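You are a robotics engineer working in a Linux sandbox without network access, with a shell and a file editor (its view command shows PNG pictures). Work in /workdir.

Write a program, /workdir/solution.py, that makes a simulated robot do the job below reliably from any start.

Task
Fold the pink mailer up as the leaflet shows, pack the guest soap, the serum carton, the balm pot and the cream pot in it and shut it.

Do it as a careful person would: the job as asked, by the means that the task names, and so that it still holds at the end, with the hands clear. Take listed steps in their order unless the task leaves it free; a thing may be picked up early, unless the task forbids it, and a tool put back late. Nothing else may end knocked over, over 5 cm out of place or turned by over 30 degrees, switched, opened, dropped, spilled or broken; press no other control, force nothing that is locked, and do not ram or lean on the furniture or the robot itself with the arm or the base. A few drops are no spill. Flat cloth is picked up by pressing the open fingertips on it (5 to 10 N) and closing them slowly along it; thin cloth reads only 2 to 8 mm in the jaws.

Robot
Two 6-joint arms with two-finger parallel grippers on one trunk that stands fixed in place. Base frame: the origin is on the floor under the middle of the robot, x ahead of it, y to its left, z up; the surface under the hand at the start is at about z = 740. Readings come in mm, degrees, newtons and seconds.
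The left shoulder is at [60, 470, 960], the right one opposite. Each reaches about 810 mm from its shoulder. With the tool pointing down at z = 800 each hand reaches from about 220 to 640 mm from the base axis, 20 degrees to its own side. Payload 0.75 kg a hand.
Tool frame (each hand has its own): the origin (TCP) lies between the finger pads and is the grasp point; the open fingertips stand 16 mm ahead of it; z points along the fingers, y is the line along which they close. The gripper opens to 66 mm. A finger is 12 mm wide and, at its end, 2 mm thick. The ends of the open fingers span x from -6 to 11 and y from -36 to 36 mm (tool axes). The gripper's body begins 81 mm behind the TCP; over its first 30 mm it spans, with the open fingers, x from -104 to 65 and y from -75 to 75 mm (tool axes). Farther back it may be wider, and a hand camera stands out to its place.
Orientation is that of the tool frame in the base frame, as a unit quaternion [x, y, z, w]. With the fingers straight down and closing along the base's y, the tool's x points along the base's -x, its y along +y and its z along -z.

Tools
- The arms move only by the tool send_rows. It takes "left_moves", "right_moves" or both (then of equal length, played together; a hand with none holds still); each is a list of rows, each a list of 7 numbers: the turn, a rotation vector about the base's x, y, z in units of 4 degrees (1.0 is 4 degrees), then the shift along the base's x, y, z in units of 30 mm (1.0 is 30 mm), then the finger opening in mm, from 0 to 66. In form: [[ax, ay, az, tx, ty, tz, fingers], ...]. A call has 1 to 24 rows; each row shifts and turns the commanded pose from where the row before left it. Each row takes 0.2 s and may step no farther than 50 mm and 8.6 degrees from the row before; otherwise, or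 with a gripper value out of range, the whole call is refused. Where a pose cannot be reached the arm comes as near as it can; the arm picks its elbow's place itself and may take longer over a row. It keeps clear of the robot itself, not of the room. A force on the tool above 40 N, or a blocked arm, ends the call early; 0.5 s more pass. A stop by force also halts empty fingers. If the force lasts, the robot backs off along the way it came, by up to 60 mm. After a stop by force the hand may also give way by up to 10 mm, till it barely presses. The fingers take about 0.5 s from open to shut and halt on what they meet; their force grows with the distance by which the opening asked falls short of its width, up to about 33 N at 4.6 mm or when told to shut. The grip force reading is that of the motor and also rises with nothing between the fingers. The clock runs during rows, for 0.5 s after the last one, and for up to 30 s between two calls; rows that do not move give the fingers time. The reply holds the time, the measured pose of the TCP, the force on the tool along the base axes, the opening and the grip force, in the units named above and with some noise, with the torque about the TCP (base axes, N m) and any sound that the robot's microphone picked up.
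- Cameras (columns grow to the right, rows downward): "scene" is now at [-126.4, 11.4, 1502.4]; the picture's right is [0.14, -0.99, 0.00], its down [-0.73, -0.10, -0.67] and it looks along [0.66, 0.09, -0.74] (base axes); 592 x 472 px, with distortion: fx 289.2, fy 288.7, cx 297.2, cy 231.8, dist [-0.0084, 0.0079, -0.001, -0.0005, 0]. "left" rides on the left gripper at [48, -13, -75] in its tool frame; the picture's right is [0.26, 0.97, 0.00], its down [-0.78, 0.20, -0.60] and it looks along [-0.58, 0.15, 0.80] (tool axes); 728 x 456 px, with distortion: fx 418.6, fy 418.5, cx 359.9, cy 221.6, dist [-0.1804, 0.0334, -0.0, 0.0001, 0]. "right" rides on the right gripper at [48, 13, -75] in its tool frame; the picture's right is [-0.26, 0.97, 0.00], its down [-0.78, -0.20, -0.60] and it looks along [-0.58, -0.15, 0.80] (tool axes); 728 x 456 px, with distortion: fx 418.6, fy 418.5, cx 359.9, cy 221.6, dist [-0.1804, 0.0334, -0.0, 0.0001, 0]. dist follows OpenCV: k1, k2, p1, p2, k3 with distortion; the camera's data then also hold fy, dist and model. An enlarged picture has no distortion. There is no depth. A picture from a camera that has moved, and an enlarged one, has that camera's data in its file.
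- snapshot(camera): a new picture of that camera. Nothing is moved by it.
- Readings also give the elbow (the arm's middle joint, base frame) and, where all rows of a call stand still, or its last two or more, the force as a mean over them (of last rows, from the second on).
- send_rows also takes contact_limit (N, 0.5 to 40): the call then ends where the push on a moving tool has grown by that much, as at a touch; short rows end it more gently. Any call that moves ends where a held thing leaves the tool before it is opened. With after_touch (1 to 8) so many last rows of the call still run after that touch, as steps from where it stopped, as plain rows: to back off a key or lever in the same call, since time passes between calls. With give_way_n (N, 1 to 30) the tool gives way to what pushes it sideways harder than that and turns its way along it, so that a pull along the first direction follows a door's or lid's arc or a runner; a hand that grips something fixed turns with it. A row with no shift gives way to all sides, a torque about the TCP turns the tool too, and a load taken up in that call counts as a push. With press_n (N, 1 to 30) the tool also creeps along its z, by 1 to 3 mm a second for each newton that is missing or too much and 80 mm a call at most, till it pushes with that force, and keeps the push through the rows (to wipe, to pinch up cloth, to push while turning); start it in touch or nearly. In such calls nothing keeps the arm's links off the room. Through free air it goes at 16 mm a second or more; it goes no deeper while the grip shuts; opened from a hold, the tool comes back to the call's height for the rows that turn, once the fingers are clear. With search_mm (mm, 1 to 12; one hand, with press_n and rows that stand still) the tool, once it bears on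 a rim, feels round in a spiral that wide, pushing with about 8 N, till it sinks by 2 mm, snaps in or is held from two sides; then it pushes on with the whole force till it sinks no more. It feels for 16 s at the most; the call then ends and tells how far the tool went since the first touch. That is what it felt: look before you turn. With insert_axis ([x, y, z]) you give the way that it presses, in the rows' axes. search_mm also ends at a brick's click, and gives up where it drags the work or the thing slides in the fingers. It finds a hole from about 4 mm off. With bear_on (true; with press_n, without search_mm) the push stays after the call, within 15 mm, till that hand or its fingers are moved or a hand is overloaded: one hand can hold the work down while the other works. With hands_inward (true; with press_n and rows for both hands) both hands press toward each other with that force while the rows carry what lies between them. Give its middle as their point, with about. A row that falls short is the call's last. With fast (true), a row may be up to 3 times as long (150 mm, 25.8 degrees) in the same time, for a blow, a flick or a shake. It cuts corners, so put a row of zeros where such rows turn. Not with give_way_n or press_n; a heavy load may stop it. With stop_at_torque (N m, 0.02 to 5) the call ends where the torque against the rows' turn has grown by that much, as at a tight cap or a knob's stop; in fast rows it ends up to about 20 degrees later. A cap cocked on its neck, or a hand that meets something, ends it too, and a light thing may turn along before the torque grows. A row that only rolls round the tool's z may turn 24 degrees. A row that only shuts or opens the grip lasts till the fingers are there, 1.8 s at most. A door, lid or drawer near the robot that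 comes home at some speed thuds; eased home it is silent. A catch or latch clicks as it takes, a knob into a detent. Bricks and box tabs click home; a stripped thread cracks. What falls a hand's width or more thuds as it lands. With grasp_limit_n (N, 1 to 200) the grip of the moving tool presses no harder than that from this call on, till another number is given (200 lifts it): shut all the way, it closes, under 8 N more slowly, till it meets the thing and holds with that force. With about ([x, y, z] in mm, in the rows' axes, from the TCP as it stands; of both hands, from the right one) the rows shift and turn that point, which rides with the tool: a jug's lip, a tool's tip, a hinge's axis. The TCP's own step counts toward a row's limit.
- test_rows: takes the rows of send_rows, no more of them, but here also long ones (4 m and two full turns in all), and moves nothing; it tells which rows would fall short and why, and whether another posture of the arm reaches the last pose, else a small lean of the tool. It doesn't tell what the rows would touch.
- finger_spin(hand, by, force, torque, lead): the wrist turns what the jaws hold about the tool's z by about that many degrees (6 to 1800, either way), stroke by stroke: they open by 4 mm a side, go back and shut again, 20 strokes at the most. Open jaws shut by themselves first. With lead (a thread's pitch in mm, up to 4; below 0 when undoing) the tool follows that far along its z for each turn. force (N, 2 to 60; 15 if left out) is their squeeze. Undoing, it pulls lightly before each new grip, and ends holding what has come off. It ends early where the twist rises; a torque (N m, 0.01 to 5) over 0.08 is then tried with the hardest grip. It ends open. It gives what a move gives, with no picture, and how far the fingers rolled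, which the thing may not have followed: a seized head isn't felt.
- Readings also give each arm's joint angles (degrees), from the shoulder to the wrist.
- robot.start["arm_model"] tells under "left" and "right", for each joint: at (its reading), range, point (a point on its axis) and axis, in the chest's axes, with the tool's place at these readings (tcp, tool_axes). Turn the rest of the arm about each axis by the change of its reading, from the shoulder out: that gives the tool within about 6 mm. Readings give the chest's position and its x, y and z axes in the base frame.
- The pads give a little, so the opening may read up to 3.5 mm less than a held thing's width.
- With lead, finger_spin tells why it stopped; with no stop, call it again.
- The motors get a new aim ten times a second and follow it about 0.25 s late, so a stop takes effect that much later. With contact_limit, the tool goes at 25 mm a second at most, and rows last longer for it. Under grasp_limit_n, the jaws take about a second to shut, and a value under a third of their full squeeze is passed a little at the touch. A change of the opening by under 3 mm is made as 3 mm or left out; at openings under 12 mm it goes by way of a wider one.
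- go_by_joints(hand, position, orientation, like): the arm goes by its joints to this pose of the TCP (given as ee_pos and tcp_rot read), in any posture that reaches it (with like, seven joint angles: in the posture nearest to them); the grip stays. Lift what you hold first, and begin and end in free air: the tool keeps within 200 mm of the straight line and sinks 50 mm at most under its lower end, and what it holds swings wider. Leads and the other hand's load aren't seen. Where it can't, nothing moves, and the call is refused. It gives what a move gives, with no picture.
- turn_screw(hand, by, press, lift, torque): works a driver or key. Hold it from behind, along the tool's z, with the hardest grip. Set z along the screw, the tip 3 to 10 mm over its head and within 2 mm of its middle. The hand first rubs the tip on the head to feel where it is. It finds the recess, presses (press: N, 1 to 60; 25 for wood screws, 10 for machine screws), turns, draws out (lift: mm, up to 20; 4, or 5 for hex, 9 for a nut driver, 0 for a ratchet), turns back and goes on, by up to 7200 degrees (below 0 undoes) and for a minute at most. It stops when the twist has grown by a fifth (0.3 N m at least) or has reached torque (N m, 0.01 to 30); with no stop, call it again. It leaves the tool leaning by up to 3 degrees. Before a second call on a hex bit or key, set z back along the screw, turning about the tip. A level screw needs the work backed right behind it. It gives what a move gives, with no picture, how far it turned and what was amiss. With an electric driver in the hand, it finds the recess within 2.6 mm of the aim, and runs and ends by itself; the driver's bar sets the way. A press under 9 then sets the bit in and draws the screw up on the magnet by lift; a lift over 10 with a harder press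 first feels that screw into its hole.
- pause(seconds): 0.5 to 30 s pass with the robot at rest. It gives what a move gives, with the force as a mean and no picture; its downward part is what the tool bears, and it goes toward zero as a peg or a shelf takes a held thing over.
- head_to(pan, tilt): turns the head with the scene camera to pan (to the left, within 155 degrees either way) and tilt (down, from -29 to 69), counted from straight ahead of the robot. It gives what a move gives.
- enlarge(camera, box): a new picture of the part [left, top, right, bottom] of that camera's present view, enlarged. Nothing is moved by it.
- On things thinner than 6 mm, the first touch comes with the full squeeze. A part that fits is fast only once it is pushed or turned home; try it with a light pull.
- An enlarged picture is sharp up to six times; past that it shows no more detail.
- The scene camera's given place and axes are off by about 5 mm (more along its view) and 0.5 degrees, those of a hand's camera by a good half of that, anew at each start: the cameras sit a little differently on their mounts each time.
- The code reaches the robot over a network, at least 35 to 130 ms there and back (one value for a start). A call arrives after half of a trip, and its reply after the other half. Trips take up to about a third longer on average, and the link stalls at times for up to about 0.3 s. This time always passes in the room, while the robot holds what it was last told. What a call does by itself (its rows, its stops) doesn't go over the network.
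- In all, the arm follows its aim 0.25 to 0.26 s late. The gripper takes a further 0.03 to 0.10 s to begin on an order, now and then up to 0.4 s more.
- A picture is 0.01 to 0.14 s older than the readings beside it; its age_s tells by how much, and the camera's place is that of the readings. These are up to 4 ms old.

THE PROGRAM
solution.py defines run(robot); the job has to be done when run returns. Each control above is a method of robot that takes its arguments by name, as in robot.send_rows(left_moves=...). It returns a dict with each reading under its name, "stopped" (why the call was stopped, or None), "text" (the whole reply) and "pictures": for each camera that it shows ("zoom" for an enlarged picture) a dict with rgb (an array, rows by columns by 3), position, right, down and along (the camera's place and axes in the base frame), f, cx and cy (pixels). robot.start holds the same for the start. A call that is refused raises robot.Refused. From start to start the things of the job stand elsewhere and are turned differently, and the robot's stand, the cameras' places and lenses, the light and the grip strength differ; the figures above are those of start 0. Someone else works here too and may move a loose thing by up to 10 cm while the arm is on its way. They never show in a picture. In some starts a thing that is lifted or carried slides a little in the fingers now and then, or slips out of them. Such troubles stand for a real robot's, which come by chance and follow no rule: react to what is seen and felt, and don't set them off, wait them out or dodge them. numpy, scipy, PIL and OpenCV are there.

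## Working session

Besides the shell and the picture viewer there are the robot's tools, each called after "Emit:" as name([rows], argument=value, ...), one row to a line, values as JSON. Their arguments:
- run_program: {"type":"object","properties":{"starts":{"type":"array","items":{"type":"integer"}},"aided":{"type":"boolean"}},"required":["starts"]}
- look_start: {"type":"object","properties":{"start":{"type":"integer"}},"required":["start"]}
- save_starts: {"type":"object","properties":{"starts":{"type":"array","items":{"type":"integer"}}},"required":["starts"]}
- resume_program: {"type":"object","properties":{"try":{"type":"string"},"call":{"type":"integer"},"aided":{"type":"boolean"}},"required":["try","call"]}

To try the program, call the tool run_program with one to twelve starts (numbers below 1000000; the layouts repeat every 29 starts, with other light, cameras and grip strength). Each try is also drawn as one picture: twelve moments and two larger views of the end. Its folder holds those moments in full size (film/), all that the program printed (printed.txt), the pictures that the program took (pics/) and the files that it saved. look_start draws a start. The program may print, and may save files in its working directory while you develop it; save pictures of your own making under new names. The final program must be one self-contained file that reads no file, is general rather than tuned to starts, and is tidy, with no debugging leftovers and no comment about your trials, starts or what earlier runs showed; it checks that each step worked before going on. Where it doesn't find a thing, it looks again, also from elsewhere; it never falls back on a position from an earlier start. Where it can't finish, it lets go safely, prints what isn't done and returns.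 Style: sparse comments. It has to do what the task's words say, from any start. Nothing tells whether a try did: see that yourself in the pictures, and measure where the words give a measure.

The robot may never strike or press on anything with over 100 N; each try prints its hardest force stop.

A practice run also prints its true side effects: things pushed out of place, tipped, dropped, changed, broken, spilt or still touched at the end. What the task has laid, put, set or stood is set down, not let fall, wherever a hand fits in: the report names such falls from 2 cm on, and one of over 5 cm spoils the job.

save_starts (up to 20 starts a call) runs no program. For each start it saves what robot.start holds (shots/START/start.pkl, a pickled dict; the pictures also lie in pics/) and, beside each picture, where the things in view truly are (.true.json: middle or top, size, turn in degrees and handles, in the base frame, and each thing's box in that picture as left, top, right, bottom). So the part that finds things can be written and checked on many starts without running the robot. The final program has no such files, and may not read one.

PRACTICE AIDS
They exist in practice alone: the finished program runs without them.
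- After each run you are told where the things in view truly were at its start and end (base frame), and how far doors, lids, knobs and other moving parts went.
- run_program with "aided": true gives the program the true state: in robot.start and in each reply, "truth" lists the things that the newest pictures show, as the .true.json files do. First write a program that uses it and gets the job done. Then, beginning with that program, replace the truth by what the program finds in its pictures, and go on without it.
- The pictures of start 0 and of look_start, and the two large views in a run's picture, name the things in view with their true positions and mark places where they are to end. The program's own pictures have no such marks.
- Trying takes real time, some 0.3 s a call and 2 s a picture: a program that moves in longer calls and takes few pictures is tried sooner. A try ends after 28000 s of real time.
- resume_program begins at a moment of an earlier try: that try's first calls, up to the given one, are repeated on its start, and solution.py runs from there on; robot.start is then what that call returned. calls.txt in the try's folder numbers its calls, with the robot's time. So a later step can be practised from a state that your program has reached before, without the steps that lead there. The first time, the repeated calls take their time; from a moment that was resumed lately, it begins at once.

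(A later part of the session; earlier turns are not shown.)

```bash
cd /workdir/dev; cat m_job.py
```

```text
# ---------------------------------------------------------------- the job

OTHER = {'left': 'right', 'right': 'left'}
WORK = vec(385, -110, -120)
SQUARE = vec(360, -135, -90)
ACROSS = vec(400, 0, -105)
ROLL = {'left': vec(360, -100, -90), 'right': ACROSS}
PACK = vec(355, -18, -97)
HUB = vec(325, 250, TABLE + 90)
# name: its place in the box, and the hand's lean and turn there
SLOTS = {'guest soap': ((46, -6), (-9, -8), -3), 'serum carton': ((-54, -4), (9, -13), 5),
         'balm pot': ((-10, 26), (-5, -22), 17), 'cream pot': ((-7, -22), (-1, 0), 0)}
# what is worked on: the hand that holds the mailer down meanwhile, where, and its axes
GRIPS = {'tuck edge': ('left', -30, -5, tool((-12, -26), 243)), 'front': ('right', -4, 12, tool((30, 14), 200)),
         'back': ('left', -142, -15, tool((-36, -10), 190)), 'right ears': ('left', -30, -3, tool((-28, -13), 90)),
         'left': ('right', 43, 11, tool((5, -22), 100)), 'right': ('left', -34, 11, tool((-10, -23), 74)),
         'left wing': ('right', 20, -2, tool((5, -17), 88)), 'right wing': ('left', -34, 11, tool((-10, -23), 74)),
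         'left, packed': ('right', 90, 3, tool((42, -7), -45), 61), 'right, packed': ('left', -89, -15, tool((-22, -14), 135), 61)}
CREASE = 280.0
FINGERS = np.array([(u * (5.5 + .325 * d), v * np.interp(d, (0, 16, 36, 51, 66), (2, 7.5, 17, 23, 26)), -d)
                    for d in range(0, 67, 2) for u in (-1, 1) for v in (-1, 1)])


def natural(side, P):
    """Tool axes for a fingertip at P: upright, or leaning back as far as the reach needs."""
    back = unit((shoulder(side) - P)[:2])
    for lean in range(0, 41, 2):
        R = tool(lean * back, atand(back[1], back[0]))
        if np.linalg.norm(P - (HAND + 16.5) * R[:, 2] - shoulder(side)) < 565:
            return R


def steps(first, last, step):
    return np.linspace(first, last, int(abs(last - first) / step) + 2)[1:]


def kept(angle):
    """The bend that a crease keeps from a fold to this angle."""
    return .58 * (angle - 13)


def insist(complaint, done, attempt, tries=3):
    for _ in range(tries):
        if done():
            return
        attempt()
    if not done():
        raise Failed(complaint)


class Job:
    def __init__(self, body):
        self.body, self.site = body, WORK
        self.eye = self.fit = self.grip = self.way_back = None
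        self.place, self.angles = vec(380, -100, -90), dict.fromkeys(FLAPS, 0.0)
        self.creased, self.fixed, self.stowed, self.tries = set(), set(), set(), Counter()

    def locate(self, *loose, wide=False):
        """Finds the mailer anew; the loose flaps may be well off the angles expected."""
        doubt = {name: 0 if name in self.fixed else 10 if name in loose else 2 if angle else .7
                 for name, angle in self.angles.items()}
        held = any(arm.goal.force[2] < -10 for arm in self.body.arms.values())
        for turn, span in ((0, 25), (36, 130), (180, 330))[2 * wide:]:
            fit = Fit(self.eye.view(corners(self.place, self.angles), span), self.place, self.angles)
            if turn:
                fit.search(turn, span)
            if wide:
                self.place = fit.x[6:9]
                return self.locate(*loose)
            if fit.follow(doubt, 0 if held else .7):
                break
        else:
            raise Stopped('the mailer is not to be seen')
        self.fit, self.place = fit, fit.x[6:9].copy()
        self.angles = {name: angle if abs(angle) > 2.5 or name in loose or self.angles[name] else 0.0
                       for name, angle in zip(FLAPS, fit.x[10:])}

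    def expect(self, angles, *loose):
        self.angles.update(angles)
        self.locate(*angles, *loose)

    def away_from(self, target, within):
        off = target - self.place
        return np.hypot(off[0], off[1]) > within or abs(off[2]) > within / 3

    def confirm(self):
        before = self.place
        self.locate()
        if self.away_from(before, 15):
            raise Stopped('the mailer has moved')

    def tip(self, p, R, gap=0.0, finger=0, force=(0, 0, 0)):
        return tip_pose(self.place, p, R, gap, finger, force)

    def goal(self, side):
        return self.body.arms[side].goal

    def travel(self, poses, height=110):
        """Takes the hands up, across and to straight above the poses."""
        def raised(p):
            return p.but(max(0, TABLE + height - p.p[2]) * UP, force=0 * UP)
        low = {s: raised(self.goal(s)) for s in poses if self.goal(s).p[2] < TABLE + height - 5}
        if low:
            self.body.go(low)
        self.body.swing({s: raised(p) for s, p in poses.items()})

    def bear(self, poses, force):
        """Brings shut fingertips down on the card and presses with them; tells how much higher they found it."""
        if self.angles['back'] > 40:
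            for side, pose in poses.items():
                self.body.go({side: self.outside(side, self.goal(side))})
                self.body.swing({side: self.station(side)})
            self.body.swing({s: self.overhead(p) for s, p in poses.items()})
        else:
            self.travel(poses)
        self.body.go({s: p.but((0, 0, 8)) for s, p in poses.items()}, rest=1)
        self.body.settle(*poses, within=2)
        self.body.go({s: [p, p.but(force=-14 * UP)] for s, p in poses.items()}, step=3, rest=1)
        found = {s: self.body.arms[s].miss()[2] * UP for s in poses}
        self.body.go({s: [p.but(found[s], force=-f * UP) for f in (14, force)] for s, p in poses.items()}, rest=1)
        return found

    def grip_poses(self, grips, place):
        M, origin = frame(place)
        poses = {}
        for side, (x, y, *axes) in grips.items():
            P = origin + M @ vec(x, y, axes[1] if len(axes) > 1 else CARD)
            R = M @ axes[0] if axes else natural(side, P)
            if R is None or P[0] < 262 and not axes:
                return None
            poses[side] = Pose(P - 16.5 * R[:, 2], R)
        return poses

    def slide(self, grips, target, force=20):
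        self.let_go()
        count = int(max(np.linalg.norm((target - self.place)[:2]) / 10, abs(target - self.place)[2] / 3, 3))
        stages = [self.grip_poses(grips, p) for p in np.linspace(self.place, target, count + 1)]
        if not all(stages):
            raise Failed('the mailer lies out of reach')
        found = self.bear(stages[0], force)
        paths = {}
        for s in grips:
            track = [step[s].but(found[s]) for step in stages]
            paths[s] = [b.but(force=.4 * force * unit(b.p - a.p) - force * UP) for a, b in zip(track, track[1:])]
            paths[s] += [paths[s][-1], track[-1].but(force=-force * UP)]
        self.body.go(paths)
        self.place = target.copy()
        self.withdraw(*grips)
        self.locate()

    def bring(self, target, within):
        """Slides the mailer to where the hands can work on it, in the way that suits how far it is folded."""
        self.site, flat = target, {'left': (-130, -15), 'right': (125, 20)}

        def attempt():
            if self.angles['left wing'] > 60:
                return self.slide({s: GRIPS[OTHER[s] + ', packed'][1:] for s in SIDE}, target)
            if self.angles['right front ear'] > 70 and self.angles['front'] > 78:
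                return self.shift('left' if self.place[1] > -60 else 'right', target)
            if self.angles['back'] > 40:
                return self.slide({'left': (-128, -5, tool((-10, -16), 135)), 'right': (125, -5, tool((-8, -8), 62))}, target)
            shift = (target - self.place - (0, 10, 0)) * (1, 1, 0)
            part = next((t for t in np.linspace(0, 1, 6) if self.grip_poses(flat, self.place + t * shift)), 1)
            if part > 0:
                return self.slide({'right': (45, 25)}, self.place + min(1, part + .2) * shift)
            return self.slide(flat, target)

        insist('the mailer does not slide into place', lambda: not self.away_from(target, within), attempt, 5)

    def on(self, panel, x, y, off=0.0, **angles):
        """A point of a panel, off its middle plane toward the inside, and the panel's axes."""
        R, t = fold({**self.angles, **{k.replace('_', ' '): v for k, v in angles.items()}})[panel]
        return R @ vec(x, y, CARD / 2 + off) + t, R

    def hold(self, work):
        """Has the mailer held down as this work needs it."""
        side, *grip = GRIPS[work]
        self.bring(self.site, 20)
        if self.grip != (side, work):
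            self.let_go()
            self.grip = side, work
            self.bear(self.grip_poses({side: grip}, self.place), 21)
            self.confirm()

    def clamp(self, side):
        """Holds the box by its front wall."""
        if self.grip != (side, 'wall'):
            self.let_go()
            k, body = SIDE[side], self.body
            pose = self.tip((-k * 43, -56.5, 42), tool((-k * 33, 0), 90 + k * 90), 30)
            self.enter(side, pose.but(-55 * pose.R[:, 2]))
            body.settle(side)
            body.go({side: pose}, step=12, rest=1)
            self.grip = side, 'wall'
            body.play({side: [pose.but(gap=0)] * 5})
            if not 1 < body.arms[side].gap < 5:
                raise Stopped('the front wall is not in the fingers')
            body.go({side: pose.but(gap=0, force=-11 * UP)}, rest=1)
            self.confirm()

    def shift(self, side, target):
        """Slides the box by its front wall."""
        self.clamp(side)
        held, (M, origin) = self.goal(side), frame(self.place)
        moved = frame(target)[0] @ M.T
        there = Pose(frame(target)[1] + moved @ (held.p - origin), moved @ held.R, 0, held.force)
        self.body.go({side: [held.but(force=-3 * UP), there.but(force=-3 * UP), there]}, step=10, turn=3, rest=1)
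        self.place = target.copy()
        self.locate()

    def let_go(self):
        if self.grip:
            (side, work), self.grip = self.grip, None
            if work == 'wall':
                free = self.goal(side).but(force=0 * UP)
                self.body.go({side: [free] + [free.but(gap=30)] * 3 + [free.but(-45 * free.R[:, 2], 30)]})
            self.withdraw(side)

    def station(self, side):
        return self.tip((-SIDE[side] * 205, -45, 115), tool((-SIDE[side] * 6, -10), 90 + SIDE[side] * 25))

    def overhead(self, pose):
        """The pose lifted to above the front wall, well clear of the lid."""
        _, y, z = self.local(pose.p)
        return pose.but(rz(self.place[2]) @ vec(0, min(-45 - y, 0), max(122 - z, 36)), force=0 * UP)

    def withdraw(self, *sides):
        """Takes hands up from the mailer and along the front wall to their own sides."""
        free = {s: self.goal(s).but(force=0 * UP) for s in sides}
        self.body.go({s: [p, p.but(frame(self.place)[0] @ vec(0, -10, 35)), self.overhead(p)] for s, p in free.items()})
        self.body.swing({s: self.station(s) for s in sides})

    def brace(self, side, force):
        """The holding hand's pose, pushing back against a force of the other hand."""
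        held = self.goal(side)
        return held.but(force=held.force[2] * UP - .6 * force * vec(1, 1, 0))

    def lifter(self, panel, along, camera, lean=(0, 0), skew=0.0):
        """A maker of poses for the open finger that works from outside on a wall, by angle and distance from its crease."""
        out = vec(*PANELS[panel][2], 0)
        axis = np.abs(np.cross(UP, out))
        hinge = vec(*PANELS[panel][1], CARD / 2) + along * axis

        def at(angle, r, tilt, push=0, lift=0, down=0, deep=0, gap=62, finger=1):
            R = rv(tilt * np.cross(UP, out)) @ tool(lean, camera)
            way, inward = cosd(angle) * out + sind(angle) * UP, cosd(angle) * UP - sind(angle) * out
            return self.tip(hinge + r * way - CARD / 2 * inward + deep * R[:, 2], R, gap,
                            finger * np.sign(R[:, 1] @ out), lift * inward - push * unit(way + skew * axis) - down * UP)
        return at

    def flick(self, side, at, r, push, lift, angles):
        """Sets a fingertip against a flat edge and lifts it by friction, far enough for the crease to keep a bend."""
        body, other = self.body, OTHER[side]
        self.travel({side: at(0, r + 4, 4)})
        body.go({side: at(0, r + 4, 4, deep=-7)}, rest=1)
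        body.settle(side)
        body.go({side: [at(0, r + 4, 4), at(0, r + 4, 4, down=2), at(0, r - 1, 4, 2, down=3)]}, step=3)
        last = at(0, r - 1, 4, push, down=3)
        body.go({side: last, other: self.brace(other, last.force)}, rest=1)
        off = body.arms[side].miss() * vec(1, 1, 0)
        self.watch('hooked')
        body.play({side: [at(a, r - 1, 4 + a / 4, push * min(1, 32 / a), min(a / 15, 1) * lift).but(off) for a in angles]})
        top = angles[-1]
        body.go({side: [at(top, r + 3, 4 + top / 4), at(top, r + 12, 4 + top / 4, deep=-40)],
                 other: self.brace(other, 0 * UP)})

    def sweep(self, side, arc, firm=0):
        """Follows an arc while the other hand holds against it; pushes on with up to firm newtons till its end is reached."""
        body, other = self.body, OTHER[side]
        body.play({side: arc + arc[-1:], other: [self.brace(other, p.force) for p in arc]})
        for _ in range(3):
            last = self.goal(side)
            spare = firm - np.linalg.norm(last.force)
            if spare < 1 or -body.arms[side].miss() @ unit(last.force) < 1:
                break
            more = min(-body.arms[side].miss() @ unit(last.force), 6, spare)
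            body.go({side: last.but(force=last.force + more * unit(last.force))}, rest=1)

    def scoop(self, side, at, edge, start, top, tilt, deep, gap, step):
        """Gets the finger under a raised edge; gives the poses that take the panel on to top degrees."""
        below = min(deep, (edge * sind(start) - 1) / cosd(tilt(start)))
        before = at(start, edge + 10, tilt(start), deep=below - 3, gap=gap)
        self.travel({side: before})
        self.body.go({side: before}, rest=1)
        self.body.settle(side, within=2)

        def pose(a, load):
            lift = np.clip(load, 0, 1) * CREASE / (edge - deep / 2)
            if a + tilt(a) < 90:
                return at(a, edge, tilt(a), lift=lift, deep=min(deep, below + edge * sind(a - start) / 2), gap=gap)
            return at(a, edge - deep, tilt(a), lift=lift, gap=gap)

        self.body.go({side: pose(start, 0)}, step=6)
        return [pose(a, (a - start) / 12) for a in steps(start, top, step)]

    def fold_front(self, top):
        at = self.lifter('front', -36, 0)
        self.sweep('left', self.scoop('left', at, 57.8, min(45, self.angles['front']), top, lambda a: 25, 18, 32, 8), 24)
        rest = kept(top) - 8
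        self.sweep('left', [at(a, 40, 25, lift=min(7, (a - rest) / 6), gap=32) for a in steps(top, rest, 12)])
        self.withdraw('left')

    def fold_back(self, top):
        """Takes the wall over by the tuck, then slides down the lid and presses on the wall itself."""
        start = min(45, self.angles['back'] + .7 * self.angles['lid'])
< truncated lines 308-423 >
...lf.angles[side + ' inner']
        if bent < 45:
            arc = [rising(a, (a - start - 6) / 12) for a in (start - 8, *steps(start - 8, 104, 7))]
        else:
            arc = [hooked(start, -1)] + [hooked(a, (a - start) / 12) for a in steps(start, 94, 6)]
        self.travel({side: arc[0]}, 110 if bent < 45 else 150)
        self.body.go({side: arc[0]}, rest=1)
        self.sweep(side, arc[1:] + [rolling(a) for a in steps(np.clip(bent, 40, 130), 150, 8)])
        self.watch('rolled')

    def lock_side(self, side):
        """Pinches the wall shut at its foot, so that the tabs ride over the base, and rocks them into their slots."""
        k, body = SIDE[side], self.body

        def astride(depth, rock, gap, width, down=0):
            way, across = vec(-k * sind(rock), 0, -cosd(rock)), vec(k * cosd(rock), 0, -sind(rock))
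            return self.tip(vec(-k * 95.2, 0, 59.5) + depth * way + width / 2 * across, tool((k * rock, -12), 90), gap,
                            force=-down * UP)

        if self.angles[side + ' outer'] > 80 and self.angles[side + ' top'] + self.angles[side + ' inner'] > 150:
            self.travel({side: astride(-15, 0, 40, 25)})
            body.go({side: [astride(-15, 0, 40, 25), astride(35, 0, 40, 25)]}, step=10)
        else:
            self.roll_side(side)
        body.go({side: [astride(51, 0, 31, 31, 3), astride(51, 0, 31, 10, 2)], OTHER[side]: self.brace(OTHER[side], 0 * UP)},
                step=4, rest=1)
        body.play({side: [astride(51, 0, 0, 10, 2)] * 6})
        self.watch('shut')
        body.go({side: [astride(50, a, 0, (9 + 50 * sind(a)) / cosd(a), 8) for a in (4, 8, 12)]}, turn=2, rest=1)
        self.watch('rocked')
        body.play({side: [astride(50, 12, 34, 20)] * 3})
        self.watch('open')
        body.go({side: [astride(45, 0, 34, 10), astride(-25, 0, 34, 10)]})
        self.watch('up')
        body.go({side: astride(-25, 0, 0, 10)}, rest=1)
        top = self.tip((-k * 88.5, 0, 61), tool((-k * 16, -14), 90 + k * 45))
        body.go({side: top.but(12 * UP)}, rest=1)
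        body.settle(side, within=1.5)
        body.go({side: [top, top.but(force=frame(self.place)[0] @ vec(k * 2, 0, -24))]}, step=4, rest=2)
        self.watch('pressed')
        self.withdraw(side)

    def fold_wing(self, side):
        """The front finger takes the wing round; pinched flat on the lid, it then stays square to it."""
        name, k, body = side + ' wing', SIDE[side], self.body
        M = frame(self.place)[0]
        R = tool((-k * 45, 0), 90 + k * 90)
        front, lid = -np.sign(R[1, 1]), self.on('lid', 0, 168)[0][1]

        def pose(a, load):
            r, load = np.interp(a, (90, 130), (41, 36)), np.clip(load, 0, 1)
            gap = np.clip(r * sind(a) + np.interp(a, (0, 90, 110, 150), (14, 26, 26, 5)), 0, 64)
            give = {'lid': self.angles['lid'] + 11 * load * max(0, cosd(a))}
            return self.against(name, -k * (82.3 + r), 168, R, load * 4.5, gap, front, **give, **{name: a})

        start = self.angles[name]
        first = pose(start - 20, 0)
        self.enter(side, first)
        self.sweep(side, [pose(a, (a - start) / 15) for a in steps(start - 20, 150, 10)])
        self.watch('round')
        flat = self.tip((-k * 48, lid - 1.5, 112), R, self.goal(side).gap)
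        body.go({side: flat}, step=4)
        body.play({side: [flat.but(gap=0)] * 8})
        self.watch('flat')
        self.sweep(side, [pose(a, (a - 100) / 50) for a in steps(160, 70, 12)])
        body.go({side: self.goal(side).but(M @ vec(-k * 70, 0, 20))})

    def back_up(self):
        """Sets the right hand's fingertips behind the back wall, so that the box cannot slide away."""
        M = frame(self.place)[0]
        stop = self.against('back', 15, 94, tool((50, 35), 114), 0)
        self.body.swing({'right': self.station('right').but(M @ vec(40, 0, 40))})
        self.body.swing({'right': stop.but(M @ vec(170, 12, 40))})
        self.body.go({'right': [stop.but(M @ vec(40, 12, 5)), stop.but(M @ vec(0, 8, 0))]}, rest=1)
        self.body.settle('right', within=1.5)
        self.body.go({'right': stop}, step=3)

    def crease_tuck(self, top):
        """Takes the tuck by its corner and turns it forward."""
        body = self.body

        def pose(a, gap, back=0):
            P, A = self.on('tuck', -50, 250, tuck=a)
            way = sind(18) * A[:, 0] - cosd(18) * A[:, 1]
            return self.tip(P - back * way, aim(way, -A[:, 2]), gap)

        start = self.angles['tuck']
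        self.travel({'left': pose(start, 44, 45)}, 230)
        body.go({'left': pose(start, 44)}, rest=1)
        body.play({'left': [pose(start, 0)] * 6})
        self.watch('held')
        load = frame(self.place)[0] @ vec(0, 2.5, -3)
        self.sweep('left', [pose(a, 0).but(force=min(1, (a - start) / 13) * load) for a in steps(start, top, 4)])
        self.watch('turned')
        self.sweep('left', [pose(a, 0) for a in steps(top, kept(top), 6)])
        body.play({'left': [pose(kept(top), 30)] * 2})
        body.go({'left': pose(kept(top), 30, 45)})

    def close_lid(self):
        """One finger steers the tuck in behind the front wall, the other brings the lid down."""
        body, M = self.body, frame(self.place)[0]

        def axes(tilt):
            return rx(tilt) @ tool((np.interp(tilt, (-12, 40), (-32, -10)), 0), 180)

        def steering(tuck, tilt, load):
            R = axes(tilt)
            p = self.against('tuck', 0, 260, R, 0, 50, -np.sign(R[:, 1] @ rx(tilt)[:, 1]), tuck=tuck)
            return p.but(force=-6 * np.clip(load, 0, 1) * UP)

        def corner(lid, tilt, load, gap=None):
            R, across = axes(tilt), rx(tilt)[:, 1]
            (T, A), (P, B) = self.on('tuck', 0, 258, -CARD / 2, lid=lid, tuck=116), self.on('lid', 0, 200, -CARD / 2, lid=lid)
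            gap = gap or (P - T) @ B[:, 2] / (across @ B[:, 2])
            return self.tip(T, R, gap, -np.sign(R[:, 1] @ across), 4.5 * (A[:, 2] + np.clip(load, 0, 1) * B[:, 2]))

        def pressing(lid, y, tilt, gap, force):
            R = axes(tilt)
            P, A = self.on('lid', 0, y, -CARD / 2, lid=lid)
            return self.tip(P, R, gap, np.sign(R[1, 1]), force * A[:, 2])

        lid, tuck = self.angles['lid'], self.angles['tuck']
        first = steering(tuck - 20, 55, 0)
        self.travel({'left': first.but(M @ vec(0, -30, 25))}, 240)
        body.go({'left': first}, rest=1)
        self.sweep('left', [steering(a, 55, (a - tuck) / 12) for a in steps(tuck - 20, 114, 7)]
                   + [corner(lid, t, 0, 50) for t in steps(55, -12, 5)])
        self.watch('steered')
        self.angles.update(lid=kept(90), tuck=kept(128))
        self.sweep('left', [corner(a, np.interp(a, (0, 22, 70), (-12, -6, 35)), (a - lid) / 12) for a in steps(lid, 45, 4)])
        self.watch('half')
        self.sweep('left', [corner(a, np.interp(a, (0, 22, 70), (-12, -6, 35)), 1) for a in steps(45, 69, 4)])
        self.watch('in')
        body.go({'left': [pressing(70, 189, 35, 40, 4), pressing(72, 192, 18, 62, 5)], 'right': self.brace('right', 0 * UP)}, turn=4)
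        self.watch('over')
        body.go({'left': [pressing(80, 192, 14, 62, 8), pressing(90, 192, 10, 62, 10), pressing(90, 192, 10, 62, 16)]}, step=4, rest=2)
        self.watch('down')
        free = self.goal('left').but(force=0 * UP)
        body.go({'left': [free, free.but(60 * UP)]})

    def open_lid(self):
        """Pushes a lid that has sprung up half way back by the tuck's edge."""
        R = tool((-25, -10), 180)
        arc = [self.tip(self.on('tuck', 0, 276, lid=a)[0] + 22 * R[:, 2] - (0, 9, 0), R, force=(0, 2 * (a < self.angles['lid']), 0))
               for a in steps(self.angles['lid'] + 6, -3, 5)]
        ahead = frame(self.place)[0] @ vec(0, -15, 0)
        self.enter('left', arc[0].but(ahead), (60, 0, 30))
        self.body.go({'left': arc + [arc[-1].but(2 * ahead + 40 * UP, force=0 * UP)]})

    def hand_view(self, side):
        arm, view = self.body.arms[side], View(self.body.look(side))
        view.t, view.R = hand_camera(side, arm.q, (view.t, view.R), arm.offset, arm.base, arm.mount)
        return view

    def local(self, P):
        M, origin = frame(self.place)
        return (P - origin) @ M

    def clearance(self, points, inside):
        """How far points of a hand that works inside or outside the open box keep from it."""
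        x, y, z = self.local(points).T
        if inside:
            return np.min([np.maximum(z - 61, np.minimum(86 - np.abs(x), 55 + y)), 55 - y,
                           np.max([77 - np.abs(x), 8 - y, z - 162], 0)])
        return np.max([np.abs(x) - 96, np.abs(y) - 58, z - np.where(y < 0, 61, 220)], 0).min()

    def way_in(self, pose):
        """To beside the box, over its left end before the wing, and to above the pose."""
        M, origin = frame(self.place)
        way = [HUB, origin + M @ vec(-190, -30, 97), origin + M @ vec(-55, -24, 97), pose.p - 62 * pose.R[:, 2]]
        return [Pose(p, pose.R, pose.gap) for p in way]

    def way_to(self, pose):
        """From where the hand can turn freely to above a pose outside the box."""
        nearer = pose.p[:2] + 100 * unit((shoulder('left') - pose.p)[:2])
        return [Pose([*np.clip(nearer, (325, 240), (380, 450)), TABLE + 80], pose.R, pose.gap), pose.but(45 * UP)]

    def grasp(self, name, places):
        """The way to a thing that leaves arm and fingers the most room, ending in the grasp, and that room."""
        width, place, (M, origin) = ITEMS[name][1], places[name], frame(self.place)
        P, inside = vec(place[0], place[1], place[3] + 12), place[3] == FLOOR
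        stowed = {n: np.r_[(origin + M[:, :2] @ SLOTS[n][0])[:2], self.place[2] + 90] for n in self.stowed}
        others = np.vstack([footprint(n, p, 4) for n, p in {**places, **stowed}.items() if n != name] + [(0, 0)]) - P[:2]
        options = []
        for skew, cant, nod in product((-9, 0, 9, 171, 180, 189) if oblong(name) else range(0, 360, 15),
                                       (0, -12, 12, -24, 24)[:3 + 2 * inside], (0, -14, 14)[:1 + 2 * inside]):
            turn = place[2] + 90 + skew
            across, along = np.abs(others @ rz(turn)[:2, :2]).T
            free = across[along < 14].min(initial=99) - width / 2 - 7.5
            R = rz(turn) @ tool((cant, SLOTS[name][1][1] + nod), 90)
            pose = Pose(P - 10 * R[:, 2], R, min(66, width + np.clip(free, 7, 10 if inside else 26)))
            way = (self.way_in if inside else self.way_to)(pose) + [pose]
            Q = [ik('left', p.p, R) for p in way]
            if any(q is None for q in Q) or np.ptp(Q, axis=0).max() > 110:
                continue
            B = pose.p + np.vstack([HAND_POINTS[2:], FINGERS + np.sign(FINGERS) * (0, pose.gap / 2, 0) + 16.5 * UP]) @ R.T
            plate = np.maximum(B[:, 0] - 170, B[:, 2] - 850).min()
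            column = np.linalg.norm((B - shoulder('left'))[:, :2], axis=1).min() - 95
            joints = min(min(slack(q - self.body.arms['left'].offset), q[4] - 8) for q in Q)
            room = min(5 * joints, plate, column, 3 * free, 3 * self.clearance(B, inside), 30)
            options.append((way, room - .1 * (B[:, 0].max() - P[0]) * (P[0] > 330)
                            - .4 * abs(wrap(skew, 180)) * oblong(name) - .6 * abs(cant) - .4 * abs(nod)))
        return max(options, key=lambda option: option[1], default=(None, -999))

    def take(self, name, places):
        """Picks a thing up. If a look from just above shows it elsewhere, notes that in places instead."""
        body, arm, place, way = self.body, self.body.arms['left'], places[name], self.grasp(name, places)[0]
        if way is None:
            raise Failed('the %s is out of reach' % name)
        grasp = way.pop()
        body.swing({'left': way[0]})
        body.go({'left': way[1:]}, rest=1)
        body.settle('left')
        view = self.hand_view('left')
        seen = find_item(view, name, place[3], place)
        self.noted(view, name, place, seen)
        if seen is None and self.tries[name] > 2:
            seen = place
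        if seen is None:
            places.clear()
        else:
            places[name], shift, turn = seen, (seen - place)[:3] * (1, 1, 0), wrap(seen[2] - place[2], 180) * oblong(name)
            self.way_back = way + [Pose(grasp.p + shift, rz(turn) @ grasp.R, grasp.gap)]
            if max(np.linalg.norm(shift), abs(turn)) < 12 and not self.seize(name, self.way_back[-1]):
                places.clear()
        way = [p.but(gap=arm.goal.gap) for p in way]
        body.go({'left': way.pop()}, step=12)
        body.go({'left': way[::-1]})
        return body.laden

    def seize(self, name, grasp):
        body, arm = self.body, self.body.arms['left']
        body.go({'left': grasp.but(24 * UP)}, rest=1)
        body.settle('left')
        body.go({'left': grasp}, step=8, rest=1)
        body.play({'left': [grasp.but(gap=0)]}, grasp_limit_n=8)
        note('   gap', arm.gap, arm.miss())
        body.laden = 14 < arm.gap < ITEMS[name][1] + 4
        if not body.laden:
            body.play({'left': [grasp] * 3}, grasp_limit_n=200)
        return body.laden

    def put(self, name):
        body, arm = self.body, self.body.arms['left']
        slot, lean, turn = SLOTS[name]
        R = rz(turn) @ tool(lean, 90)
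        P = vec(*slot, CARD + 12) + 6.5 * R[:, 2]
        hub, beside = self.way_in(self.tip(P, R))[:2]
        body.swing({'left': hub})
        body.go({'left': beside})
        self.locate()
        slip(self, name)
        down = self.tip(P, R)
        body.go({'left': self.way_in(down)[2:] + [down.but(-32 * down.R[:, 2])]}, rest=1)
        body.settle('left')
        body.go({'left': down.but(-10 * down.R[:, 2])}, step=6)
        if arm.gap < 14:
            raise Stopped('the %s has slipped out' % name)
        body.laden = False
        body.go({'left': down.but(force=-2 * UP)}, step=5, rest=1)
        self.watch('down')
        if arm.miss()[2] > 4.5:  # it has met a neighbour
            above, down = down.but(20 * UP), self.tip(P + 6 * unit((*slot, 0) - vec(-8, 3, 0)), R)
            body.go({'left': [above, down.but(20 * UP), down.but(force=-2 * UP)]}, step=5, rest=1)
            self.watch('again')
        down = down.but(gap=arm.gap + 6)
        body.play({'left': [down] * 2}, grasp_limit_n=200)
        self.stowed.add(name)
        body.go({'left': self.way_in(down)[::-1]}, step=18)

    def push_aside(self):
        """Pushes the box away from a thing that has fallen beside its left end."""
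        before, after = (self.tip((x, -8, 50), tool((-40, 0), 180), 60) for x in (-112, -52))
        self.body.swing({'left': Pose(HUB, before.R, 60)})
        self.body.go({'left': before}, rest=1)
        self.body.go({'left': after}, step=7, rest=1)
        self.watch('pushed')
        self.body.go({'left': [before, Pose(HUB, before.R, 60)]})
        self.place = self.place + 44 * unit(after.p - before.p)
        self.locate()
```

```bash
cd /workdir/dev; sed -n 305,428p m_job.py
```

```text
    def fold_back(self, top):
        """Takes the wall over by the tuck, then slides down the lid and presses on the wall itself."""
        start = min(45, self.angles['back'] + .7 * self.angles['lid'])
        self.sweep('right', self.scoop('right', self.lifter('back', -10, 0, (24, 0)), 219, start, 130,
                                       lambda a: np.interp(a, (0, 40, 100, 130), (16, 30, 35, 55)), 24, 50, 6))
        self.watch('130')
        slide = []
        for r in steps(195, 48, 14):
            at = self.lifter('back', np.interp(r, (48, 195), (-45, -10)), 0, (np.interp(r, (48, 195), (8, 24)), 0))
            slide.append(at(130, r, np.interp(r, (48, 160), (22, 55)), lift=CREASE / r,
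                            gap=np.interp(r, (110, 170), (0, 50))))
        self.sweep('right', slide)
        self.watch('slid')
        self.sweep('right', [at(a, 48, 22, lift=np.interp(a, (138, 160), (6, 14)), gap=0) for a in steps(130, top, 5)], 26)
        self.watch('top')
        self.sweep('right', [at(a, 48, np.interp(a, (80, 130), (38, 22)), lift=np.interp(a, (85, 140), (0, 6)),
                                gap=np.interp(a, (100, 150), (50, 0)), finger=-1)
                             for a in steps(top, 80, 8)])
        self.body.go({'right': [self.goal('right').but(frame(self.place)[0] @ vec(*v)) for v in ((45, 30, 15), (290, 30, 45))]})

    def against(self, panel, x, y, R, force, gap=0.0, finger=0, **angles):
        """The pose of a finger (0: both, shut), with its tip over x, y of a panel, that pushes on its outside."""
        P, A = self.on(panel, x, y, -CARD / 2, **angles)
        outline = np.array(PANELS[panel][3], np.float32)
        hull = FINGERS.copy()
        hull[hull[:, 1] * finger < 0, 1] = 0
        ahead = max(w for u, v, w in hull @ R.T @ A if cv2.pointPolygonTest(outline, (x + u, y + v), False) >= 0)
        return self.tip(P - ahead * A[:, 2], R, gap, finger, force * A[:, 2])

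    def fold_ear(self, side, wall, top):
        name, k, start = '%s %s ear' % (side, wall), SIDE[side], self.angles['%s %s ear' % (side, wall)]
        outward = frame(self.place)[0] @ vec(-k, 0, 0)

        def pose(a, load):
            t, load = np.clip((a - 20) / 140, 0, 1), np.clip(load, 0, 1)
            if wall == 'front':
                r, y, R = 33, -96, tool((-k * 10, 10 * t - 4), 90 + k * (20 + 25 * t))
            else:
                r, y, R = 46 - 3 * t, 92, tool((-k * 53, -13 - 4 * k - 8 * t), 90 + k * (26 + 10 * t))
            give = {wall: self.angles[wall] + 5 * load * cosd(a)}
            return self.against(name, -k * (90 + r), y, R, load * 90 / r, **give, **{name: a})

        self.enter(side, pose(start - 18, 0), (15, -5, 50) if wall == 'front' else (45, 20, 25))
        self.sweep(side, [pose(a, (a - start) / 15) for a in steps(start - 18, top, 11)], 12)
        self.watch('top')
        self.sweep(side, [pose(a, (a - 85) / 50) for a in steps(top, 72, 14)])
        self.body.go({side: self.goal(side).but(50 * outward + 30 * UP)})

    def stand(self, wall, angle):
        """Pushes a wall that its ears have laid back up again, with the right hand."""
        if wall == 'front':
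            panel, x, y, R, top, force = wall, 68, -98, tool((10, 6), 305), angle + 6, 2
        else:
            panel, x, y, R, top, force = 'right wing', 112, 172, tool((14, 24), 290), angle + 8, 1
        arc = [self.against(panel, x, y, R, force * np.clip((a - 60) / 30, 0, 1), **{wall: a})
               for a in steps(self.angles[wall] - 16, top, 7)]
        self.enter('right', arc[0], (10, -5, 55) if wall == 'front' else (50, 0, 20))
        self.sweep('right', arc)
        self.watch('top')
        self.sweep('right', [p.but(force=0 * UP) for p in arc[-2:0:-1]])
        self.body.go({'right': self.goal('right').but(frame(self.place)[0] @ vec(70, 0, 10))})

    def lay_back(self, angle):
        """Leans the back wall outward by the left wing: from an upright wall an ear would scrape on the side."""
        before, after = (self.tip(self.on('left wing', -112, 172, 5, back=a)[0], tool((-53, -17), 116))
                         for a in (self.angles['back'] + 10, angle - 4))
        self.enter('left', before, (50, -5, 0))
        self.body.go({'left': [after, after, before, self.outside('left', before)]}, step=15)

    def outside(self, side, pose):
        """The pose shifted to beyond the hand's own end of the mailer, where it can turn clear of the lid."""
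        M, origin = frame(self.place)
        x, y, z = (pose.p - origin) @ M
        return Pose(origin + M @ vec(-SIDE[side] * max(235 if y > -30 else 200, abs(x)), np.clip(y, -50, 90), max(z, 90)), pose.R, pose.gap)

    def enter(self, side, pose, way=(50, 0, 20)):
        """Comes in from outside, at last along this way (outward, backward, upward from the pose)."""
        self.body.go({side: self.outside(side, self.goal(side))})
        self.body.swing({side: self.outside(side, pose)})
        self.body.go({side: [pose.but(frame(self.place)[0] @ (way * vec(-SIDE[side], 1, 1))), pose]}, rest=1)

    def raise_side(self, side):
        name = side + ' outer'

        def at(a, *args, **more):
            return self.lifter(name, 0, 90, (0, np.interp(a, (45, 100), (-1, -10))))(a, *args, **more)
        tip = self.on(side + ' inner', -SIDE[side] * 214.4, 0)[0]
        start = atand(tip[2] - CARD / 2, abs(tip[0]) - 93.3)
        self.sweep(side, self.scoop(side, at, 117, start, 108, lambda a: 20, 18, 50, 7))
        self.watch('pass1')
        self.sweep(side, [at(a, 104, 20, lift=np.clip((a - 55) / 25, 0, 2), gap=50) for a in steps(108, 45, 10)])
        self.body.go({side: self.goal(side).but(70 * UP)})

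    def roll_side(self, side):
        """The inner finger takes the inner wall over and down, the outer one backs the outer wall."""
        k = SIDE[side]

        def pose(p, tilt, gap, force, lean=-12):
            R = tool((-k * tilt, lean), 90 + k * (lean + 12))
            return self.tip((-k * p[0], 0, p[1]), R, gap, np.sign(k * R[0, 1]), (-k * force[0], 0, force[1]))

        def rising(a, load):
            out, up = vec(cosd(22), -sind(22)), vec(sind(22), cosd(22))
            edge = vec(93.3, CARD / 2) + 120 * vec(cosd(a), sind(a))
            return pose(edge - 25 * up + 13 * out, 22, 62, np.clip(load, 0, 1) * 1.6 * vec(-sind(a), cosd(a)),
                        np.interp(a, (55, 104), (-2, -12)))

        def rolling(a):
            top = min(a - 25, 90)
            p = vec(93, 59.5) + 6.8 * vec(-sind(top), cosd(top)) + 35 * vec(-sind(a), cosd(a)) + 2 * vec(cosd(a), sind(a))
            tilt = np.interp(a, (80, 140), (22, 0))
            gap = min(62, (95.5 + np.interp(a, (100, 135), (20, 0)) - p[0]) / cosd(tilt))
            return pose(p, tilt, gap, (np.interp(a, (30, 90, 120), (-4, -1, -2)), np.interp(a, (30, 90, 130), (-2.5, -5, -6))))

        def hooked(a, load):
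            P, A = self.on(side + ' inner', -k * 193, 0, -2 - 12 * (load < 0), **{side + ' outer': a})
            return pose((-k * P[0], P[2]), 22, 62, np.clip(load, 0, 1) * vec(-4, min(0, 3 * A[2, 2])))

        start, bent = self.angles[side + ' outer'], self.angles[side + ' top'] + self.angles[side + ' inner']
        if bent < 45:
            arc = [rising(a, (a - start - 6) / 12) for a in (start - 8, *steps(start - 8, 104, 7))]
        else:
            arc = [hooked(start, -1)] + [hooked(a, (a - start) / 12) for a in steps(start, 94, 6)]
        self.travel({side: arc[0]}, 110 if bent < 45 else 150)
```

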